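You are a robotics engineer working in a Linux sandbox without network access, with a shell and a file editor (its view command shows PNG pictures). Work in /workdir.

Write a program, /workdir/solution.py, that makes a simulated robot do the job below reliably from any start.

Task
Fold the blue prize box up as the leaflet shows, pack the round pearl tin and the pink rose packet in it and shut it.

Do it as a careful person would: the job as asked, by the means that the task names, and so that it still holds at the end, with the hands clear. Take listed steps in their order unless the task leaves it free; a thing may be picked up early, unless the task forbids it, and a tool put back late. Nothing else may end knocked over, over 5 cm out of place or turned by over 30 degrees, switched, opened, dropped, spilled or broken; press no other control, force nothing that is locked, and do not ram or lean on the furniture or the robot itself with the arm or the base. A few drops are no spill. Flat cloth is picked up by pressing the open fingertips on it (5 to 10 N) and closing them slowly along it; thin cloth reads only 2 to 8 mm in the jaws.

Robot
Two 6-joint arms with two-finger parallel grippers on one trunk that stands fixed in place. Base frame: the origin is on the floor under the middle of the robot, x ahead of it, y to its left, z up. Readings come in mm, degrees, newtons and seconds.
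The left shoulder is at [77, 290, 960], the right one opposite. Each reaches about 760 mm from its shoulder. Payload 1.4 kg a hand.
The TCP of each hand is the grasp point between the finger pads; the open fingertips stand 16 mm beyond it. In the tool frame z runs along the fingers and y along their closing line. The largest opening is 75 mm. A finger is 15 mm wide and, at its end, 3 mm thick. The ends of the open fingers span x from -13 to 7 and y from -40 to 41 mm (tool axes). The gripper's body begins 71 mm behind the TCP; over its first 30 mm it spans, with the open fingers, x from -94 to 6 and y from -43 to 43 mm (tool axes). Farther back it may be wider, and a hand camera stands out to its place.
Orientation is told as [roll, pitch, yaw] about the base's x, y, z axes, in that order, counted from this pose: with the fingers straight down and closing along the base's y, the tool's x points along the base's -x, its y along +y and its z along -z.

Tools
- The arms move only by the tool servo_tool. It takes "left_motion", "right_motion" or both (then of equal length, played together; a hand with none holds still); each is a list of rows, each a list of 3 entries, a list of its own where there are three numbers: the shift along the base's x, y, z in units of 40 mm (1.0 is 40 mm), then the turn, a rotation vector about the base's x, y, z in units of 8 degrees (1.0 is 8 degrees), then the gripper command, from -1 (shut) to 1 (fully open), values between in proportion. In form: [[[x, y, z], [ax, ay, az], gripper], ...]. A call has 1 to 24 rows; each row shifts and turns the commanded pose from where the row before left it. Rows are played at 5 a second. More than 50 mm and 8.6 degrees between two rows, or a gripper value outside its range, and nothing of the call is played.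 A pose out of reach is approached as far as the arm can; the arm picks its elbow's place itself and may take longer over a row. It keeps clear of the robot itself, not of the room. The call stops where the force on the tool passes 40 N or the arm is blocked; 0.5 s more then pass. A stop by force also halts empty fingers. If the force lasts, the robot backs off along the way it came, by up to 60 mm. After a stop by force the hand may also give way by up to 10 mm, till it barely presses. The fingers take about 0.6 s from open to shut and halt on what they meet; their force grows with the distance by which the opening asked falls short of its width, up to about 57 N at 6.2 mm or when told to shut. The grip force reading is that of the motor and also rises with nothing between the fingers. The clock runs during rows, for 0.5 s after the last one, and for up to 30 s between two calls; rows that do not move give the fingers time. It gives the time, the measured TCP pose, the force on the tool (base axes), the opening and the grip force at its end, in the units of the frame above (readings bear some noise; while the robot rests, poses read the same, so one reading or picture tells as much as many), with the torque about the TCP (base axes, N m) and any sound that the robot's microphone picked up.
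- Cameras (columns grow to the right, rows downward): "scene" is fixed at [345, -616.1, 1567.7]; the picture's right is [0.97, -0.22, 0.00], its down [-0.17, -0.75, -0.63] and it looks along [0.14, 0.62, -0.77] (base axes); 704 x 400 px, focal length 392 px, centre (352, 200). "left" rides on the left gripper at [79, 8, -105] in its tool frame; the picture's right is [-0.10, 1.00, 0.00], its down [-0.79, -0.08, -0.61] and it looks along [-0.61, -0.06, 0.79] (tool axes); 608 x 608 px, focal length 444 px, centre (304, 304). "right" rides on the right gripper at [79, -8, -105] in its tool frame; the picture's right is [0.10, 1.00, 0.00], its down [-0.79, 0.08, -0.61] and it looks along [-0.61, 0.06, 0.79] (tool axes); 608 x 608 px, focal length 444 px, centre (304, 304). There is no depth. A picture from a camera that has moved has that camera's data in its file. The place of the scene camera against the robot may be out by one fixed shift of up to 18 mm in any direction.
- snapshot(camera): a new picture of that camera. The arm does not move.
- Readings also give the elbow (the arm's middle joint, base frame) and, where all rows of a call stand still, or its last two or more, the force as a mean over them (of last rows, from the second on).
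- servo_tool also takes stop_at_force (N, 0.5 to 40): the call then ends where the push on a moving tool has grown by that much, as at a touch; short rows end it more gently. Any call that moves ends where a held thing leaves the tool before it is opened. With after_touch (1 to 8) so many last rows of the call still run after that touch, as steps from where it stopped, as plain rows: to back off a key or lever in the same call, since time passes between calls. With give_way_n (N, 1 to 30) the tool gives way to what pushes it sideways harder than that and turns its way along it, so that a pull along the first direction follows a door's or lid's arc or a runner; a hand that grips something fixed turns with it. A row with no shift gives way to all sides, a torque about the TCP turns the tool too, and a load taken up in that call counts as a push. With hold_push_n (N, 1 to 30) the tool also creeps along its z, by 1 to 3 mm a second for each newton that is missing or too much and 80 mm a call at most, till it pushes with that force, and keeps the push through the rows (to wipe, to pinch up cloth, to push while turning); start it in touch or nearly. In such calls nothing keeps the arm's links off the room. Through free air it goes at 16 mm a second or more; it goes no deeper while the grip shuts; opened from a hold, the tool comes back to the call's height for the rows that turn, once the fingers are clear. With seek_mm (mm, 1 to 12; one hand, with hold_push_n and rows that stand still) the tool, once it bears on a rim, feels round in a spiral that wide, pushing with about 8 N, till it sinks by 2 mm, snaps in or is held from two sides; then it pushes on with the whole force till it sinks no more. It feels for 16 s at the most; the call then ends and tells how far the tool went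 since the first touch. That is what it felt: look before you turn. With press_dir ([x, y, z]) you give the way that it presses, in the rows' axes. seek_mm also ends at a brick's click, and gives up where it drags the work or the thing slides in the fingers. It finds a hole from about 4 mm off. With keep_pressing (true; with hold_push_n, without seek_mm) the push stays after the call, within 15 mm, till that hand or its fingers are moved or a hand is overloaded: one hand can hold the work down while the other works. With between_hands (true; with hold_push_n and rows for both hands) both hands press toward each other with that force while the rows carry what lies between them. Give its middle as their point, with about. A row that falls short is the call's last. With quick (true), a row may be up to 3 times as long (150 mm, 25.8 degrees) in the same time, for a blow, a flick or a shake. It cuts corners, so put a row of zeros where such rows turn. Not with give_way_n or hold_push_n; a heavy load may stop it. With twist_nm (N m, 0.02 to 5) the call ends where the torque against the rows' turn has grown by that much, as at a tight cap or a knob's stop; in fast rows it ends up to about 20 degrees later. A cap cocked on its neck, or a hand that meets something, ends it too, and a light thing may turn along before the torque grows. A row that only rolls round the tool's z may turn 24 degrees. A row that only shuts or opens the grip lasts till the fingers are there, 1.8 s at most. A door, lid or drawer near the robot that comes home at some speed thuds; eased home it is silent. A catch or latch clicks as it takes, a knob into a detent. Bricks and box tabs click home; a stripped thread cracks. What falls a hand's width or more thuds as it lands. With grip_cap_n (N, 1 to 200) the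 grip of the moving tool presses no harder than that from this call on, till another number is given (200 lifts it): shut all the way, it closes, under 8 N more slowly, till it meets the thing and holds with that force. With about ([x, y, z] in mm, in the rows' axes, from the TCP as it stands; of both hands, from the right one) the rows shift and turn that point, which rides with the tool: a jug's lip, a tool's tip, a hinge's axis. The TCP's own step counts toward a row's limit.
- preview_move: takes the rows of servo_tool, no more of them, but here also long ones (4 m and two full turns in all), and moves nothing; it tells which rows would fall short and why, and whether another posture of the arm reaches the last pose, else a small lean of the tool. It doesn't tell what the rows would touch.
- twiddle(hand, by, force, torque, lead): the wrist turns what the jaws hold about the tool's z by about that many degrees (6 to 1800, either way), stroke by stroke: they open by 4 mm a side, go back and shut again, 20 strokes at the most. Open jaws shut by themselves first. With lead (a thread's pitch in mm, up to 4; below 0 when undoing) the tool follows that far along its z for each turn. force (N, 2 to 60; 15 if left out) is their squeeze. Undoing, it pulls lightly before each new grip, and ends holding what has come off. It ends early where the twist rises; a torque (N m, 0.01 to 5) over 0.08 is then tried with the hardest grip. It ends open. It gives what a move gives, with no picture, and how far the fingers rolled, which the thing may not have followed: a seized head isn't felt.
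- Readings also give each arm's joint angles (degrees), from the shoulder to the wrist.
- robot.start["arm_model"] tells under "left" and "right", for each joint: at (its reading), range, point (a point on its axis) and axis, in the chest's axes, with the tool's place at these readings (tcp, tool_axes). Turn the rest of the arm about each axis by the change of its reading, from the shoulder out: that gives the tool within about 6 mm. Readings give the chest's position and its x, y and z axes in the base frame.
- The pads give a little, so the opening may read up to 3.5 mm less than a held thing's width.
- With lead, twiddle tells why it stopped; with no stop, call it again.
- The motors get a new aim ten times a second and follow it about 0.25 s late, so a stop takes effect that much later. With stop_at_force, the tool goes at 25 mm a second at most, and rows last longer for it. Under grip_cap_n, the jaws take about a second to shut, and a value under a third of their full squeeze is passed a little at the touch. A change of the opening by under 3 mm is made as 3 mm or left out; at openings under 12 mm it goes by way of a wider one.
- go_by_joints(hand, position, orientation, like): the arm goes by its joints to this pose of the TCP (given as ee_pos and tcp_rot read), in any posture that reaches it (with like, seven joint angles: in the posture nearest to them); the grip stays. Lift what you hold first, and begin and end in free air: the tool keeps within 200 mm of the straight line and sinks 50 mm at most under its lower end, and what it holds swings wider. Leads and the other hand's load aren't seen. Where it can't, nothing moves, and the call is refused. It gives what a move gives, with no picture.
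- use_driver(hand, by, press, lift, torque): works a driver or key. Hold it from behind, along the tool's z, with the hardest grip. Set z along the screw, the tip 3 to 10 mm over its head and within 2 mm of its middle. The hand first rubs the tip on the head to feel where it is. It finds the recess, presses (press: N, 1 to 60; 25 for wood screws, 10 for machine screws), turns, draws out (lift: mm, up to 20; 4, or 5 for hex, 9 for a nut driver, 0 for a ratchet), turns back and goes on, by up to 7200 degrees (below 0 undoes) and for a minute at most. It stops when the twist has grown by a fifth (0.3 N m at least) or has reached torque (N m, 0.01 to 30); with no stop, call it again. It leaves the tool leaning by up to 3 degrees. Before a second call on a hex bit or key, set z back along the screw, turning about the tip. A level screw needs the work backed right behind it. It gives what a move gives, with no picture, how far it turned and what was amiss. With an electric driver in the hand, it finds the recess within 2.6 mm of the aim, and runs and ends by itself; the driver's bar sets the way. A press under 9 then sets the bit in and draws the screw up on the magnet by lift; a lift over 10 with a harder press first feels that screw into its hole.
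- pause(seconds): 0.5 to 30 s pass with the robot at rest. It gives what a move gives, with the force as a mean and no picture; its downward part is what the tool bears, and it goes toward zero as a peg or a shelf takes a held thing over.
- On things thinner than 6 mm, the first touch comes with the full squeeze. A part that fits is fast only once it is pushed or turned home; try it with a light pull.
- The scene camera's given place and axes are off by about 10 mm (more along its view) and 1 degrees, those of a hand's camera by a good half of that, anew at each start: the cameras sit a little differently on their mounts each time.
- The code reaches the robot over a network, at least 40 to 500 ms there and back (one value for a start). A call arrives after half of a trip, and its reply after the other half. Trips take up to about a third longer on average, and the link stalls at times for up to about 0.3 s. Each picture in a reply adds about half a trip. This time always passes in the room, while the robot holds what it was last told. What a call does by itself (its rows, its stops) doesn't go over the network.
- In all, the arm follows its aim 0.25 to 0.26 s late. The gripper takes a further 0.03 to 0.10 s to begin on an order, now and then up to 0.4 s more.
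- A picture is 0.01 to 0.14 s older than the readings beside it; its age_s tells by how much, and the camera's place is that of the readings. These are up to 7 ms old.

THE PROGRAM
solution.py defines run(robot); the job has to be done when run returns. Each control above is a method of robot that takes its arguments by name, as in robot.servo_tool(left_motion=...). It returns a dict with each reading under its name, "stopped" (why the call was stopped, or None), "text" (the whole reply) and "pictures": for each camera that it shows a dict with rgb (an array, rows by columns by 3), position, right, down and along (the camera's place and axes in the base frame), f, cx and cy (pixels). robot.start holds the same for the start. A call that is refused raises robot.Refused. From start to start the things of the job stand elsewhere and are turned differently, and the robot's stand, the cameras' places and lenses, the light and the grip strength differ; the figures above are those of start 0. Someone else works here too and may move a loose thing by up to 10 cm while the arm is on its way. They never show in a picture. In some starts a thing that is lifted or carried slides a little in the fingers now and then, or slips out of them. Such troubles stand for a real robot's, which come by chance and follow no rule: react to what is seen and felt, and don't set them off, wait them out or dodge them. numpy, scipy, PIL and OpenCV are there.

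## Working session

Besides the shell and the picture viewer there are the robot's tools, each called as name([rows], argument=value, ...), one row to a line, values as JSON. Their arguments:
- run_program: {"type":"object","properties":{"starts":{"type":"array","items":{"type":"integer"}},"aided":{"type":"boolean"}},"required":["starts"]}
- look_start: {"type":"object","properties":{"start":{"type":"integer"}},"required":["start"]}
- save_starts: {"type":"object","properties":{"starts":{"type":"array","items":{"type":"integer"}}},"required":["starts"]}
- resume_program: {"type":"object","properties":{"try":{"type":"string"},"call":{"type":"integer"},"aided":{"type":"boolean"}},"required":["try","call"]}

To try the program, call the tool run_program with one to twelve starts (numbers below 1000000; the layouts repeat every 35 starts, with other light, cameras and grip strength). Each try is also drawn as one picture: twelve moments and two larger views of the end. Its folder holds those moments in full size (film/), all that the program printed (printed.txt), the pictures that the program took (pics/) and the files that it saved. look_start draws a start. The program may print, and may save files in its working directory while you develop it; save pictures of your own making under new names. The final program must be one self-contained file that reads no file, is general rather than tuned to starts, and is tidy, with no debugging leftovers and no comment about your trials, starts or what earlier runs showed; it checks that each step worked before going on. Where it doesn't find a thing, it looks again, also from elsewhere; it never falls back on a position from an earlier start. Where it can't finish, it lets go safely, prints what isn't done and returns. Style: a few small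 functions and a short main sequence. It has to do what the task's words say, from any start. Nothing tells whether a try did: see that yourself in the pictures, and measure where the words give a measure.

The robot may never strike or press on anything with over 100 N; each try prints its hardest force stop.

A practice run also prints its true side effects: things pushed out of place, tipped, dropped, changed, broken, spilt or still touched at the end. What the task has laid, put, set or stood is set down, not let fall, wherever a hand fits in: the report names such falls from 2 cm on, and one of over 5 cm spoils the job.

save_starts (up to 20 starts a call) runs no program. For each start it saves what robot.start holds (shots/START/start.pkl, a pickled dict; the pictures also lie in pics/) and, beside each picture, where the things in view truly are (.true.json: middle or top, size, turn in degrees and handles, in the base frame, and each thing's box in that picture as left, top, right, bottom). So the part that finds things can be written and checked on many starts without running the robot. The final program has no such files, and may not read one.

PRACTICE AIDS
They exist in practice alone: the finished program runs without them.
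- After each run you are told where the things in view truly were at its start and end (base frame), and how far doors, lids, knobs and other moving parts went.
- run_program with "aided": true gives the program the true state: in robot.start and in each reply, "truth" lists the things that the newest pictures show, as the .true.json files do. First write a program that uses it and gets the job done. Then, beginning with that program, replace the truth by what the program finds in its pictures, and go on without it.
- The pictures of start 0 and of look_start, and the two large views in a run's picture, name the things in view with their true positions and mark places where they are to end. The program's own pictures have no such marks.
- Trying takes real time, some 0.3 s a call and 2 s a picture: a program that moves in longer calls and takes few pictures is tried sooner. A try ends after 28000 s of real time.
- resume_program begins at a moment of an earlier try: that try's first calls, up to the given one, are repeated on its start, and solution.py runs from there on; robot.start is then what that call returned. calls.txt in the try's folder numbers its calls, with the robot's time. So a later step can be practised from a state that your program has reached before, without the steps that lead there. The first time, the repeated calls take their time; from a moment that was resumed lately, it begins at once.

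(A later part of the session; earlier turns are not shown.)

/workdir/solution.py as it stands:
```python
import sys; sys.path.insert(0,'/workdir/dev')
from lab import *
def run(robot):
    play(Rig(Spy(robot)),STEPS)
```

```bash
cd /workdir; V='^ plan\|^ glance\|^ *?' bash dev/L 066
```

```text
#### runs/066_start11
look 12 0.98 (504,-163,-6) e(2,8,0.4)
look 15 0.98 (506,-163,-6) e(4,8,0.4)
look 18 0.97 (504,-162,-5) e(2,9,0.6)
gift 18 tin 1.11 (443,185,0) e(-4,10,38)
gift 18 packet 0.57 (312,-97,-90) e(-307,408,81)
gift 21 packet 0.57 (312,-97,-90) e(-307,408,81)
gift 24 packet 0.90 (624,-493,10) e(5,12,1)
== 25 putting the pearl tin aside t=41 gift 28 tin 0.72 (439,183,0) e(-8,8,38)
look 34 0.97 (505,-163,-6) e(3,8,0.5)
gift 34 tin 0.76 (532,255,0) e(-4,10,38)
== 34 moving the box t=60 look 43 0.93 (402,4,-1) e(-0,8,0.5)
== 43 moving the box t=81 look 51 0.91 (393,14,-1) e(-0,8,1.3)
table 334 [-608 312] 720
== 51 far side t=95 look 71 0.89 (393,15,-1) e(-0,8,1.3) FS=15
== 71 far side t=127 look 94 0.89 (393,14,-1) e(-0,8,1.0) FS=82
== 94 near side t=173 look 113 0.80 (393,14,-0) e(-1,8,0.5) NS=81
== 113 far front ear t=212 look 129 0.92 (389,13,-0) e(-1,8,0.7) FFE=87/86
== 129 near front ear t=244 look 145 0.91 (374,11,-0) e(1,7,0.9) NFE=50/50
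== 145 near front ear t=272 look 159 0.89 (363,4,-0) e(-0,7,1.0) NFE=91/89
== 159 far back ear t=300 == 159 moving the box t=300 look 167 0.94 (391,15,1) e(-2,8,0.5)
look 183 0.92 (389,15,0) e(-1,8,1.5) FBE=85/84
== 183 near back ear t=345 look 197 0.88 (383,18,1) e(-2,7,1.1) NBE=87/89
== 197 inner t=374 look 220 0.85 (378,5,-1) e(-1,7,0.7) front=51/51 rim=44/41 inner=57/59
== 220 inner t=416 look 230 0.68 (374,50,-1) e(-1,52,1.4) front=77/8 rim=75/35 inner=100/51
look 238 0.68 (374,6,-1) e(-1,8,1.2) front=79/8 rim=76/35 inner=99/51
== 238 moving the box t=454 look 244 0.69 (374,6,-1) e(-1,8,1.2) front=81/8 rim=77/35 inner=99/51 NFE=92/89
== 244 moving the box t=464 look 250 0.69 (374,6,-1) e(-1,8,1.1) front=84/8 rim=78/35 inner=98/51 FFE=89/86 NFE=92/89
== 250 moving the box t=475 look 256 0.71 (374,6,-1) e(-1,8,1.2) front=88/8 rim=77/35 inner=99/51 FFE=89/86 NFE=92/89
== 256 moving the box t=485 look 262 0.71 (374,6,-1) e(-1,8,1.2) front=90/8 rim=75/35 inner=99/51 FFE=89/86 NFE=92/89
== 262 moving the box t=495 look 270 0.88 (377,49,-3) e(-2,8,1.3) front=92/7 rim=74/31 inner=100/45
FAILED moving the box did not come off
270 front=7 rim=31 inner=45 FS=80 FFE=85 FBE=84 NS=79 NFE=88 NBE=88 x=379 y=41 yaw=-4
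real 417 s
#### runs/066_start15
look 12 0.98 (454,-70,6) e(-7,6,0.9)
look 15 0.98 (454,-71,6) e(-7,5,0.8)
look 18 0.98 (452,-69,6) e(-9,7,0.9)
gift 18 tin 0.93 (351,226,0) e(-9,-3,-10)
gift 18 packet 0.74 (585,-470,-83) e(-3,5,3)
== 19 putting the pearl tin aside t=32 gift 22 tin 0.83 (350,233,0) e(-10,4,-10)
look 28 0.97 (453,-70,6) e(-8,6,0.8)
gift 28 tin 0.54 (348,289,0) e(-13,-1,-10)
gift 31 tin 0.84 (352,294,0) e(-9,4,-10)
== 31 moving the box t=56 look 41 0.98 (398,12,1) e(-11,5,0.5)
table 274 [-556 352] 624
== 41 far side t=79 look 61 0.93 (395,14,-1) e(-12,4,0.9) FS=15
== 61 far side t=112 look 84 0.92 (395,13,-1) e(-11,3,0.6) FS=81
== 84 near side t=159 look 108 0.81 (395,14,-1) e(-12,5,0.0) NS=81
== 108 far front ear t=199 look 124 0.92 (393,12,-2) e(-11,3,0.1) FFE=86/86
== 124 near front ear t=234 look 138 0.92 (390,12,-3) e(-12,4,0.3) NFE=87/87
== 138 far back ear t=264 look 154 0.91 (383,13,-3) e(-12,3,0.1) FFE=83/77 FBE=84/84
== 154 near back ear t=296 look 168 0.88 (379,15,-3) e(-12,4,-0.0) FFE=78/77 NBE=88/88
== 168 inner t=324  ! 186 ['stopped in row 4 (left hand): the held thing left the tool; the commanded pose is now the measured one']
look 192 0.77 (372,3,-5) e(-12,4,0.7) front=50/52 rim=50/42 inner=53/58 FFE=77/86
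== 192 inner t=369 look 218 0.69 (372,40,-6) e(-7,38,0.4) front=75/17 rim=71/42 inner=82/58 FFE=80/86
look 227 0.61 (364,30,-6) e(-11,6,0.4) front=82/18 rim=70/42 inner=82/58 FFE=79/86
look 230 0.76 (366,26,-6) e(-9,2,0.3) front=65/18 rim=78/42 inner=83/58 FFE=85/86
== 230 moving the box t=442 look 236 0.65 (364,27,-6) e(-11,3,0.5) front=65/18 rim=79/42 inner=83/58
look 239 0.75 (366,26,-6) e(-9,2,0.3) front=65/18 rim=78/42 inner=83/58
== 239 moving the box t=453 look 245 0.65 (364,27,-6) e(-11,3,0.4) front=65/18 rim=79/42 inner=83/58
== 245 moving the box t=461 look 251 0.64 (363,27,-6) e(-12,3,0.4) front=66/18 rim=80/42 inner=83/58
look 254 0.74 (366,26,-6) e(-9,2,0.3) front=65/18 rim=79/42 inner=83/58
== 254 moving the box t=473 look 260 0.65 (364,27,-6) e(-11,3,0.4) front=65/18 rim=80/42 inner=83/58
look 263 0.75 (366,26,-6) e(-9,2,0.2) front=65/18 rim=78/42 inner=83/58
== 263 moving the box t=485 look 269 0.65 (364,27,-6) e(-11,3,0.4) front=65/18 rim=79/42 inner=83/58
FAILED moving the box did not come off
269 front=18 rim=42 inner=58 FS=79 FFE=86 FBE=84 NS=80 NFE=86 NBE=88 x=375 y=24 yaw=-6
real 399 s
#### runs/066_start22
look 12 0.99 (452,55,9) e(-12,6,1.2)
look 15 0.98 (453,58,9) e(-11,9,1.2)
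look 18 0.97 (452,57,9) e(-12,8,1.1)
gift 18 tin 0.90 (445,363,0) e(-8,11,33)
gift 18 packet 1.14 (576,-317,-3) e(-9,8,1)
== 19 moving the box t=31 look 29 0.98 (401,20,2) e(-10,7,1.2)
== 29 moving the box t=56 look 37 0.98 (391,14,1) e(-10,7,1.1)
table 226 [-472 452] 592
== 37 far side t=71 look 51 0.94 (389,13,1) e(-11,6,1.2)
== 51 far side t=95 look 70 0.94 (390,15,-0) e(-12,7,0.9) FS=14
== 70 near side t=128 look 88 0.92 (390,16,0) e(-13,7,1.1) FS=18 NS=11
== 88 far side t=162 look 114 0.92 (390,15,-0) e(-12,6,0.7) FS=83
== 114 near side t=213 look 135 0.84 (390,15,-0) e(-12,6,0.8) NS=79
== 135 far front ear t=258 look 151 0.95 (387,15,-0) e(-12,6,1.0) FFE=86/85
== 151 near front ear t=293 look 165 0.93 (386,15,-0) e(-12,6,1.6) NFE=87/87
== 165 far back ear t=324 look 181 0.93 (384,16,-1) e(-12,5,1.0) FBE=88/87
== 181 near back ear t=357 look 195 0.90 (384,18,-0) e(-13,6,0.8) NBE=90/91
== 195 inner t=386 look 218 0.66 (383,7,-3) e(-13,5,1.0) front=54/51 rim=39/40 inner=61/58
== 218 inner t=430 look 228 0.56 (386,50,-3) e(-9,48,1.2) front=60/7 rim=59/37 inner=68/55 NFE=92/87
look 231 0.64 (383,6,-3) e(-12,4,1.4) front=44/7 rim=51/37 inner=64/55
 ! 232 ['right hand OOR: row 9 (row 9: joint 4 at its end (1 is at the shoulder); short by 13.0 mm and 4.0 degrees)']
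FAILED an arm was held up on its way
232 front=7 rim=37 inner=55 FS=82 FFE=85 FBE=86 NS=78 NFE=87 NBE=91 x=395 y=2 yaw=-4
real 386 s
#### runs/066_start5
look 12 0.98 (320,-24,-7) e(3,-9,-2.6)
look 15 0.97 (322,-25,-7) e(5,-10,-2.5)
look 18 0.99 (319,-25,-6) e(2,-10,-2.4)
gift 18 tin 0.86 (353,251,0) e(9,-13,54)
gift 18 packet 0.89 (524,-371,-40) e(-12,-22,2)
== 19 putting the pearl tin aside t=32 gift 22 tin 0.81 (362,255,0) e(18,-9,54)
look 28 0.98 (320,-26,-6) e(3,-11,-2.2)
gift 28 tin 0.52 (348,283,0) e(15,-17,53)
gift 31 tin 0.83 (352,287,0) e(19,-13,53)
== 31 moving the box t=61 look 39 0.98 (387,9,-2) e(3,-14,-2.6)
table 194 [-496 432] 556
== 39 far side t=78 look 53 0.94 (387,7,-1) e(3,-16,-2.4)
== 53 far side t=103 look 71 0.94 (386,8,-2) e(3,-16,-2.3) FS=15
== 71 near side t=136 look 90 0.91 (386,7,-3) e(3,-16,-1.8) FS=18 NS=15
== 90 far side t=171 look 111 0.92 (386,7,-3) e(3,-15,-2.0) FS=81
== 111 near side t=216 look 130 0.76 (386,7,-3) e(2,-15,-1.8) NS=82
== 130 far front ear t=256 look 146 0.95 (379,5,-3) e(2,-15,-2.6) FFE=85/85
== 146 near front ear t=291 look 160 0.90 (374,4,-2) e(2,-16,-2.3) NFE=89/88
== 160 far back ear t=321 look 176 0.93 (372,5,-3) e(3,-15,-1.8) FBE=87/86
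== 176 near back ear t=353 look 190 0.87 (369,4,-3) e(3,-16,-2.6) NBE=89/89
== 190 inner t=382  ! 210 ['stopped in row 4 (left hand): the held thing left the tool; the commanded pose is now the measured one']
look 216 0.60 (362,-4,-2) e(2,-15,-2.7) front=42/51 rim=0/56 inner=32/32
look 219 0.91 (364,-3,-2) e(4,-14,-2.6) front=51/51 rim=81/56 inner=93/32
== 219 moving the box t=434 look 227 0.67 (390,-17,-2) e(2,-16,-2.2) rim=81/26 inner=93/8
look 236 0.76 (389,-15,-2) e(1,-14,-2.1) front=49/39 rim=82/20 inner=93/8 FFE=88/84 NFE=90/88
== 236 moving the box t=473 look 244 0.86 (388,71,-3) e(5,-15,-2.7) front=39/39 rim=80/21 inner=94/8
== 244 far wing t=492 look 255 0.89 (389,71,-3) e(5,-16,-2.8) rim=79/21 inner=102/8
== 255 far wing t=523 look 266 0.89 (389,72,-3) e(5,-15,-2.8) rim=78/21 inner=102/8
== 266 far wing t=554 look 277 0.89 (389,72,-3) e(5,-16,-2.8) rim=78/21 inner=102/9
== 277 far wing t=585 look 288 0.89 (389,72,-3) e(5,-16,-1.8) rim=78/21 inner=102/9
FAILED far wing did not come off
288 front=39 rim=21 inner=9 FS=78 FFE=84 FBE=85 NS=80 NFE=88 NBE=88 x=384 y=88
real 491 s
#### runs/066_start7
look 21 0.98 (476,153,21) e(4,3,1.1)
look 24 0.98 (480,153,21) e(8,3,1.1)
look 27 0.98 (475,152,21) e(3,2,0.9)
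gift 27 tin 0.86 (515,-335,0) e(7,5,-49)
gift 27 packet 0.60 (620,411,-93) e(-22,5,2)
== 28 moving the box t=52 look 37 0.98 (409,19,3) e(5,2,0.8)
== 37 moving the box t=73 look 47 0.96 (396,15,1) e(5,2,0.3)
table 290 [-448 476] 668
== 47 far side t=99 look 68 0.92 (395,15,1) e(5,2,0.3) FS=15
== 68 far side t=136 look 93 0.92 (395,15,1) e(6,2,0.5) FS=83
== 93 near side t=188 look 112 0.83 (397,15,3) e(6,3,0.5) NS=81
== 112 far front ear t=232 look 128 0.94 (393,15,2) e(5,2,0.4) FFE=86/86
== 128 near front ear t=268 look 142 0.92 (391,15,2) e(5,3,0.1) NFE=89/89
== 142 far back ear t=300 look 158 0.90 (386,14,2) e(6,2,0.3) FFE=85/76 FBE=88/86
== 158 near back ear t=334 look 172 0.90 (380,16,3) e(5,2,0.9) FFE=79/76 NFE=86/84 NBE=90/90
== 172 inner t=365 look 195 0.69 (378,2,0) e(4,-2,0.2) front=41/52 rim=28/55 inner=34/35 FFE=76/86 NFE=85/89
== 195 inner t=411 look 205 0.81 (377,-0,-1) e(5,-1,0.4) front=41/52 rim=45/55 inner=55/35 FFE=76/85 NFE=85/89
== 205 inner t=435 look 215 0.95 (377,1,-0) e(6,2,0.7) front=14/13 rim=29/43 inner=43/28 FFE=79/85
== 215 inner t=458 look 238 0.96 (379,2,-1) e(6,2,0.0) rim=29/44 inner=43/28
FAILED inner did not come off
238 front=12 rim=44 inner=28 FS=80 FFE=86 FBE=85 NS=79 NFE=89 NBE=89 x=373
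real 409 s
```

```bash
cd /workdir; bash dev/L 066_start15 168,192| grep -v '^ ?'; bash dev/L 066_start7 172,195| grep -v '^ ?'; grep -l "inner=9[0-9]" runs/0[2-5]*/log.txt | head -3; grep -l "click" runs/0[2-5]*/log.txt
```

```text
#### runs/066_start15
look 168 0.88 (379,15,-3) e(-12,4,-0.0) FFE=78/77 NBE=88/88
== 168 inner t=324  plan 1s l lean(-0,30) yaw 0 o0 r lean(-8,-20) yaw 93 o40
 glance 172 0.90 3148 (0.7,1.1,0.0) (0.3,1.5,-0.1)
173 . 5 m(5,2,1) d(-1,-6,-0.1) l(-5,170,2) r(-95,-42,30) o 2.1 front=2 x=387 y=6 yaw=-4 tilt=3
174 . 6 m(2,4,-2) d(-2,-13,-1.2) l(-0,159,9) r(-97,-46,21) o 2.1 front=10 rim=6 inner=5 NS=83 y=-2 yaw=-6
175 . 7 m(1,4,-1) d(-4,-13,-2.5) l(3,156,14) r(-99,-44,19) o 2.1 x=385 y=-4 yaw=-8 tilt=0
176 . 8 m(1,4,1) d(-4,-14,-2.5) l(3,144,40) r(-99,-44,19) o 2.1 front=23 rim=12 inner=11
177 . 9 m(1,1,3) d(-4,-13,-2.5) l(1,125,62) r(-99,-44,19) o 2.1 front=41
178 . 10 m(1,3,6) d(-4,-13,-2.5) l(-0,99,79) r(-100,-44,19) o 2.1 front=62 rim=8 inner=7 FS=77 FFE=82
179 . 11 m(-1,3,1) d(-4,-12,-2.5) l(2,79,90) r(-99,-43,19) o 2.1 front=78 FFE=86
180 . 12 m(-3,4,-4) d(-5,-13,-2.2) l(3,85,81) r(-97,-44,19) o 2.1 front=89 rim=6 inner=5 FFE=89 NS=92 NFE=90
181 . 13 m(-2,1,-2) d(-4,-13,-2.3) l(1,71,77) r(-97,-44,19) o 2.1 rim=15 inner=12 FFE=92
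182 . 14 m(-2,3,-3) d(-5,-13,-2.2) l(-0,59,64) r(-97,-44,18) o 2.1 rim=36 FFE=97
183 . 15 m(0,3,-1) d(-4,-13,-2.3) l(-1,52,49) r(-97,-44,19) o 2.1 rim=61 FS=82 FFE=103
184 . 16 m(0,4,-4) d(-4,-13,-2.2) l(-1,52,44) r(-97,-44,19) o 2.1 rim=71 inner=22 FS=86
185 . 17 m(1,1,-3) d(-4,-13,-2.2) l(-2,50,30) r(-97,-44,19) o 2.3 rim=73 inner=53 FFE=93
 ! 186 ['stopped in row 4 (left hand): the held thing left the tool; the commanded pose is now the measured one']
186 . 18 m(1,-1,-4) d(-3,-14,-2.7) l(-1,56,26) r(-96,-45,19) o 2.1 inner=78
187 . 18 m(-0,1,-1) d(-5,-13,-2.0) l(-2,55,22) r(-97,-44,18) o 2.1 rim=76 FS=88 FFE=90
188 . 20 m(-1,3,-0) d(-5,-12,-2.0) l(-1,61,20) r(-97,-44,18) o 2.1 rim=72 inner=108
189 . 24 m(1,0,3) d(-5,-12,-2.0) l(-3,56,107) r(-95,-34,84) front=52 rim=42 inner=58 FS=80 FFE=86 NS=80 NFE=87 y=-1 yaw=-6
look 192 0.77 (372,3,-5) e(-12,4,0.7) front=50/52 rim=50/42 inner=53/58 FFE=77/86
== 192 inner t=369  plan 2s l lean(-0,30) yaw 0 o0 r lean(-8,-20) yaw 93 o40
#### runs/066_start7
look 172 0.90 (380,16,3) e(5,2,0.9) FFE=79/76 NFE=86/84 NBE=90/90
== 172 inner t=365  plan 1s l lean(-0,30) yaw 0 o0 r lean(-8,-20) yaw 93 o40
 glance 176 0.89 2949 (-0.9,0.5,0.2) (-0.1,0.4,-0.0)
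177 . 5 m(3,-4,0) d(-1,-11,-0.2) l(-3,171,3) r(-95,-47,32) x=374 y=8 tilt=4
178 . 6 m(0,4,-3) d(-1,-16,-1.0) l(1,162,10) r(-96,-49,21) front=11 rim=7 inner=6 NS=83 y=2 yaw=-0 tilt=1
179 . 7 m(-2,5,-2) d(-3,-15,-1.9) l(4,160,15) r(-99,-47,18)
180 . 8 m(-2,4,1) d(-3,-15,-1.9) l(4,148,40) r(-99,-47,18) front=25 rim=11 inner=9
181 . 9 m(-1,-2,5) d(-3,-16,-2.1) l(3,131,60) r(-98,-47,19) front=41
182 . 10 m(4,0,5) d(-3,-15,-2.1) l(-2,106,80) r(-98,-47,19) front=61 rim=8 inner=7 FS=78 FFE=82 NS=85
183 . 11 m(1,1,1) d(-2,-15,-2.0) l(-1,84,89) r(-98,-47,19) front=78 FFE=86 NFE=88
184 . 12 m(-3,3,-3) d(-3,-14,-1.7) l(2,90,79) r(-96,-47,19) front=90 rim=6 inner=5 FFE=91 NS=91 NFE=90
185 . 13 m(-2,-1,-1) d(-4,-15,-1.8) l(1,77,76) r(-96,-47,19) rim=16 inner=12 FFE=93 NFE=95
186 . 14 m(-1,1,-3) d(-3,-15,-1.7) l(0,64,63) r(-96,-47,19) rim=37 FFE=97 NFE=101
187 . 15 m(-1,-0,-2) d(-2,-15,-1.8) l(1,58,49) r(-95,-48,19) rim=61 FS=83 FFE=102 NFE=94
188 . 16 m(-1,2,-1) d(-3,-15,-1.6) l(0,58,42) r(-95,-47,19) rim=85 FS=90 FFE=100 NFE=90
189 . 17 m(1,0,6) d(-3,-15,-1.6) l(-2,55,21) r(-96,-47,19) rim=99 inner=37 FS=92 FFE=93
190 . 18 m(1,0,4) d(-3,-15,-1.7) l(-2,59,17) r(-96,-47,19) inner=56
191 . 20 m(1,6,1) d(-3,-15,-1.7) l(-1,62,19) o 19.6 r(-96,-47,19) front=89 rim=92 inner=68 FS=89 FFE=90
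192 . 24 m(-0,-2,2) d(-3,-15,-1.7) l(-1,61,108) r(-89,-37,90) front=52 rim=55 inner=35 FS=81 FFE=86 NS=79 y=4
look 195 0.69 (378,2,0) e(4,-2,0.2) front=41/52 rim=28/55 inner=34/35 FFE=76/86 NFE=85/89
== 195 inner t=411  plan 2s l lean(-0,19) yaw 0 o0 r lean(-8,-20) yaw 93 o40
runs/042_start15/log.txt
runs/045_start15/log.txt
runs/046_start15/log.txt
runs/045_start15/log.txt
```

```bash
cd /workdir; cut -c1-170 runs/045_start15/log.txt | sed 's/ x([^)]*)//' | head -50; tail -12 runs/045_start15/solution.py | cut -c1-220;  cut -c1-170 runs/042_start15/log.txt | sed 's/ x([^)]*)//' | tail -22
```

```text
   ! 179 ['heard: click, click']
179 F5 l(-1,78,51) front=90 rim=80 inner=99 FS=89 FFE=90 FBE=84 NS=91 NFE=83 NBE=84 x=377 y=-6 yaw=-2
180 F10 l(-2,77,52)
181 F15 l(-1,77,52)
182 F20 l(-2,77,51)
183 F25 l(-4,79,49)
184 F30 l(-5,78,46)
185  l(2,75,87)
look 189 [-8.1  3.1  0.7]
189  front=90 rim=81 inner=98 FS=89 FFE=90 FBE=84 NS=91 NFE=83 NBE=84 x=377 y=-6 yaw=-2
time_s: 360.4
left_ee_pos: [324.6, 304.2, 915.9]
left_tcp_rot: [3.5, -0.6, -59.4]
left_wrist_force: [1.7, -0.9, -0.3]
left_moment: [-0.03, -0.02, -0.04]
left_opening: 75.0
left_grasp_force: 0.0
left_joint angles: [7.7, 2.8, 0.0, 116.5, 57.6, 91.7, -51.7]
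left_elbow: [91.9, 296.0, 1223.9]
right_ee_pos: [318.5, -314.5, 920.5]
right_tcp_rot: [-2.7, 1.7, 56.2]
right_wrist_force: [1.2, 0.7, -0.8]
right_moment: [0.01, 0.0, -0.03]
right_opening: 75.0
right_grasp_force: 0.0
right_joint angles: [6.2, 3.5, 0.0, 115.1, 60.5, 93.0, -50.1]
right_elbow: [96.1, -296.1, 1224.0]
left joints allow a turn about the tool's z of: [60.0, -180.0]
chest position: [0.0, 0.0, 960.0]
chest axes: [[1.0, 0.0, 0.0], [0.0, 1.0, 0.0], [0.0, 0.0, 1.0]]
from steps import *
@guarded
def run(robot):
    g=resume(robot,'044',176); w=g.world
    R=lean(10,90,-90)
    for x in (0,):
        a=Aim((x,78,55),R); travel(g,{'left':above(a)}); g.go('left',a)
        for F in (5,10,15,20,25,30):
            g.go('left',a.but(-4*Z,push=(0,0,-F)),rest=2); show(g,'left',f'F{F}')
        g.go('left',*letting_go(a,0)); show(g,'left')
    park(g,'left'); g.picture('scene'); tlook(g,'left','right'); show(g)
    log(g.reading['text'])
148 5 m(1,2,-2) l(-1,176,4) FS=83 FFE=86 FBE=84 NS=81 NFE=83 NBE=84 x=377 y=-4 tilt=5
149 6 m(-5,4,-6) l(5,171,11) front=11 rim=7 inner=6 NS=82 x=379 yaw=-2 tilt=2
150 7 m(-3,6,-5) l(3,167,17) front=14 rim=9 inner=8 x=376
151 8 m(-0,6,-3) l(0,154,43) front=28
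152 9 m(6,-3,4) l(-6,141,60) front=42 NS=86
153 10 m(11,-3,7) l(-11,118,77) front=60 NS=88 tilt=4
154 11 m(-2,0,-1) l(2,94,91) front=79 rim=6 inner=5 NS=84 tilt=1
155 12 m(-5,3,-5) l(5,98,82) front=90 FFE=90
156 13 m(-4,0,-3) l(4,84,78) rim=16 inner=12 FFE=102
157 14 m(-3,-1,-2) l(3,71,66) rim=38
158 15 m(-2,-0,-2) l(2,64,52) rim=60 inner=16 FFE=99
159 16 m(-1,-4,-2) l(1,64,41) rim=52 inner=49 FFE=97
   ! 160 ['stopped in row 5 (left hand): the held thing left the tool; the commanded pose is now the measured one']
160 17 m(-0,0,-4) l(0,62,32) rim=46 inner=80 FFE=92 y=-7
161 17 m(1,2,2) l(-1,60,26) inner=85
   ! 162 ['stopped in row 4 (left hand): the held thing left the tool; the commanded pose is now the measured one']
162 18 m(1,0,-4) l(-1,67,23) rim=49 inner=107 FS=86 FFE=90 NS=86
163 18 m(1,2,-0) l(-1,65,19)
164 20 m(4,2,-3) l(-4,73,19) o 8.6 rim=59 inner=120
165 24 m(1,1,4) l(-1,71,81) front=78 rim=17 inner=98 back=2 lid=2 x=379 y=6 yaw=2 tilt=10
look 169 [-7.5  3.3  0.4]
169  front=52 rim=17 inner=68 FS=85 FFE=87 FBE=83 NS=83 NFE=83 NBE=84 x=378 y=-7 yaw=2
```

```bash
cd /workdir; bash dev/L 066_start5 40,64| grep -v '^ ?'; bash dev/L 066_start22 38,62| grep -v '^ ?'; bash dev/L 066_start11 129,145| grep -v '^ ?'
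```

```text
#### runs/066_start5
 glance 44 0.99 1842 (-1.3,1.4,-0.6) (2.8,-1,-0.6)
45 . 3 m(-2,6,-0) r(-101,-36,7) l(103,17,6)
46 . 4 m(-1,7,3) r(-100,-37,16) l(103,17,6) FS=2 tilt=2
47 . 5 m(-2,6,1) r(-98,-36,35) l(103,17,6) back=2 FS=6 tilt=7
48 . 6 m(-32,-15,-15) r(-64,-15,76) l(103,16,6) back=0 FS=0 tilt=0
look 53 0.94 (387,7,-1) e(3,-16,-2.4)
== 53 far side t=103  plan 3s r lean(-9,-10) yaw 92 o74 l lean(-0,30) yaw -0 o0
 glance 57 0.98 1896 (-0.7,1.3,-0.4) (0.2,0.1,-0.4)
58 . 3 m(-1,5,0) r(-101,-35,7) l(103,16,6)
59 . 4 m(-1,6,2) r(-100,-36,18) l(103,16,5) FS=3 tilt=3
60 . 5 m(-1,6,2) r(-98,-36,35) l(103,16,5) back=2 FS=7 tilt=7
61 . 6 m(-1,6,3) r(-95,-36,58) l(103,15,5) FS=12 NS=3 x=386 tilt=12
62 . 7 m(-2,6,2) r(-85,-36,92) l(104,16,5) back=6 FS=21 x=390 tilt=21
63 . 8 m(-3,3,2) r(-68,-33,128) l(103,16,5) back=9 FS=32 x=398 tilt=32
64 . 9 m(-2,-2,4) r(-45,-28,160) l(104,15,6) back=13 FS=42 NS=5 x=408 y=25 tilt=43
#### runs/066_start22
 glance 42 0.98 1611 (0.8,0.7,-0.7) (2.1,-1.2,-0.1)
43 . 3 m(-1,1,-5) r(-102,-31,11) l(103,14,2)
44 . 4 m(-0,1,1) r(-101,-31,18) l(103,14,2) FS=2 tilt=2
45 . 5 m(-0,1,0) r(-100,-31,36) l(102,14,2) back=2 FS=6 tilt=6
46 . 6 m(-33,-10,-12) r(-64,-20,73) l(102,14,2) back=0 FS=-0 tilt=0
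look 51 0.94 (389,13,1) e(-11,6,1.2)
== 51 far side t=95  ? right: row 12, 13, 14, 15, 16, 17 (row 12: the other arm
 plan 3s r lean(-9,-10) yaw 92 o74 l lean(-0,30) yaw -0 o0
 glance 56 0.98 1599 (0.6,0.2,-0.5) (0.8,-0.5,-0.2)
57 . 3 m(-1,1,-4) r(-102,-31,11) l(102,13,1)
58 . 4 m(-0,1,-1) r(-101,-31,21) l(102,13,1) FS=2 tilt=2
59 . 5 m(-0,1,1) r(-100,-31,36) l(102,13,1) back=2 FS=6 tilt=6
60 . 6 m(1,2,1) r(-97,-32,59) l(102,13,1) FS=12 NS=3 tilt=12
61 . 7 m(1,2,1) r(-89,-32,93) l(101,13,1) back=6 lid=2 FS=20 x=406 tilt=20
62 . 8 m(2,3,2) r(-74,-33,128) l(102,13,2) back=9 FS=30 NS=5 x=413 tilt=30
#### runs/066_start11
look 129 0.92 (389,13,-0) e(-1,8,0.7) FFE=87/86
== 129 near front ear t=244  plan 1s l lean(-0,15) yaw 29 o0 r lean(-7,-30) yaw 95 o40
 glance 133 0.81 3004 (1.6,1,0.3) (1.2,1,-0.2)
134 . 4 m(-9,4,-2) d(-6,-3,-0.5) l(-89,104,37) r(-100,-52,12) NS=92 NFE=39 x=383 y=1 tilt=9
135 . 5 m(13,-9,-2) d(-5,-4,-0.7) l(-89,101,38) r(-100,-53,11) NFE=42
136 . 5 m(11,-8,-2) d(-7,-4,-0.6) l(-89,101,38) r(-101,-53,11)
137 . 5 m(10,-8,-2) d(-7,-5,-0.9) l(-88,100,38) r(-101,-53,11) y=-1
138 . 6 m(10,-11,-2) d(-7,-6,-1.1) l(-79,89,39) r(-101,-54,11) NFE=60 yaw=-4
139 . 6 m(-16,9,-1) d(-10,-5,-0.7) l(-57,70,38) r(-104,-54,10) NFE=102 x=379
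140 . 7 m(-24,20,-6) d(-16,-1,0.6) l(-54,42,43) r(-109,-52,10) NFE=50 x=373 y=4 yaw=-1
look 145 0.91 (374,11,-0) e(1,7,0.9) NFE=50/50
== 145 near front ear t=272  plan 1s l lean(-0,15) yaw 29 o0 r lean(-7,-30) yaw 95 o40
```

```bash
cd /workdir; ls; wc -l src/*.py dev/*.py; cat solution.py
```

```text
dev
old1
pics
runs
shots
solution.py
src
start0
   128 src/a_base.py
   126 src/b_box.py
   166 src/c_vision.py
   175 src/d_model.py
   154 src/e_rig.py
   200 src/f_plan.py
   164 src/g_fold.py
   134 src/h_look.py
   156 src/i_jobs.py
   110 src/j_pack.py
   117 src/k_main.py
    34 dev/body.py
    22 dev/col.py
    12 dev/core.py
    52 dev/dry.py
     4 dev/ed.py
    40 dev/err.py
    28 dev/err2.py
    56 dev/fit0.py
    69 dev/fit1.py
    28 dev/geo.py
    15 dev/kp.py
    97 dev/lab.py
   109 dev/lib.py
    12 dev/mont.py
    24 dev/ov.py
     9 dev/sh.py
    76 dev/steps.py
     4 dev/stub.py
    17 dev/t1.py
     8 dev/t2.py
     7 dev/t3.py
    13 dev/t4.py
     8 dev/t5.py
     6 dev/v1.py
     8 dev/v2.py
    11 dev/v3.py
    15 dev/v4.py
    16 dev/v5.py
    16 dev/v6.py
    12 dev/v7.py
    11 dev/vis.py
    44 dev/x1.py
  2513 total
import sys; sys.path.insert(0,'/workdir/dev')
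from lab import *
def run(robot):
    play(Rig(Spy(robot)),STEPS)
```

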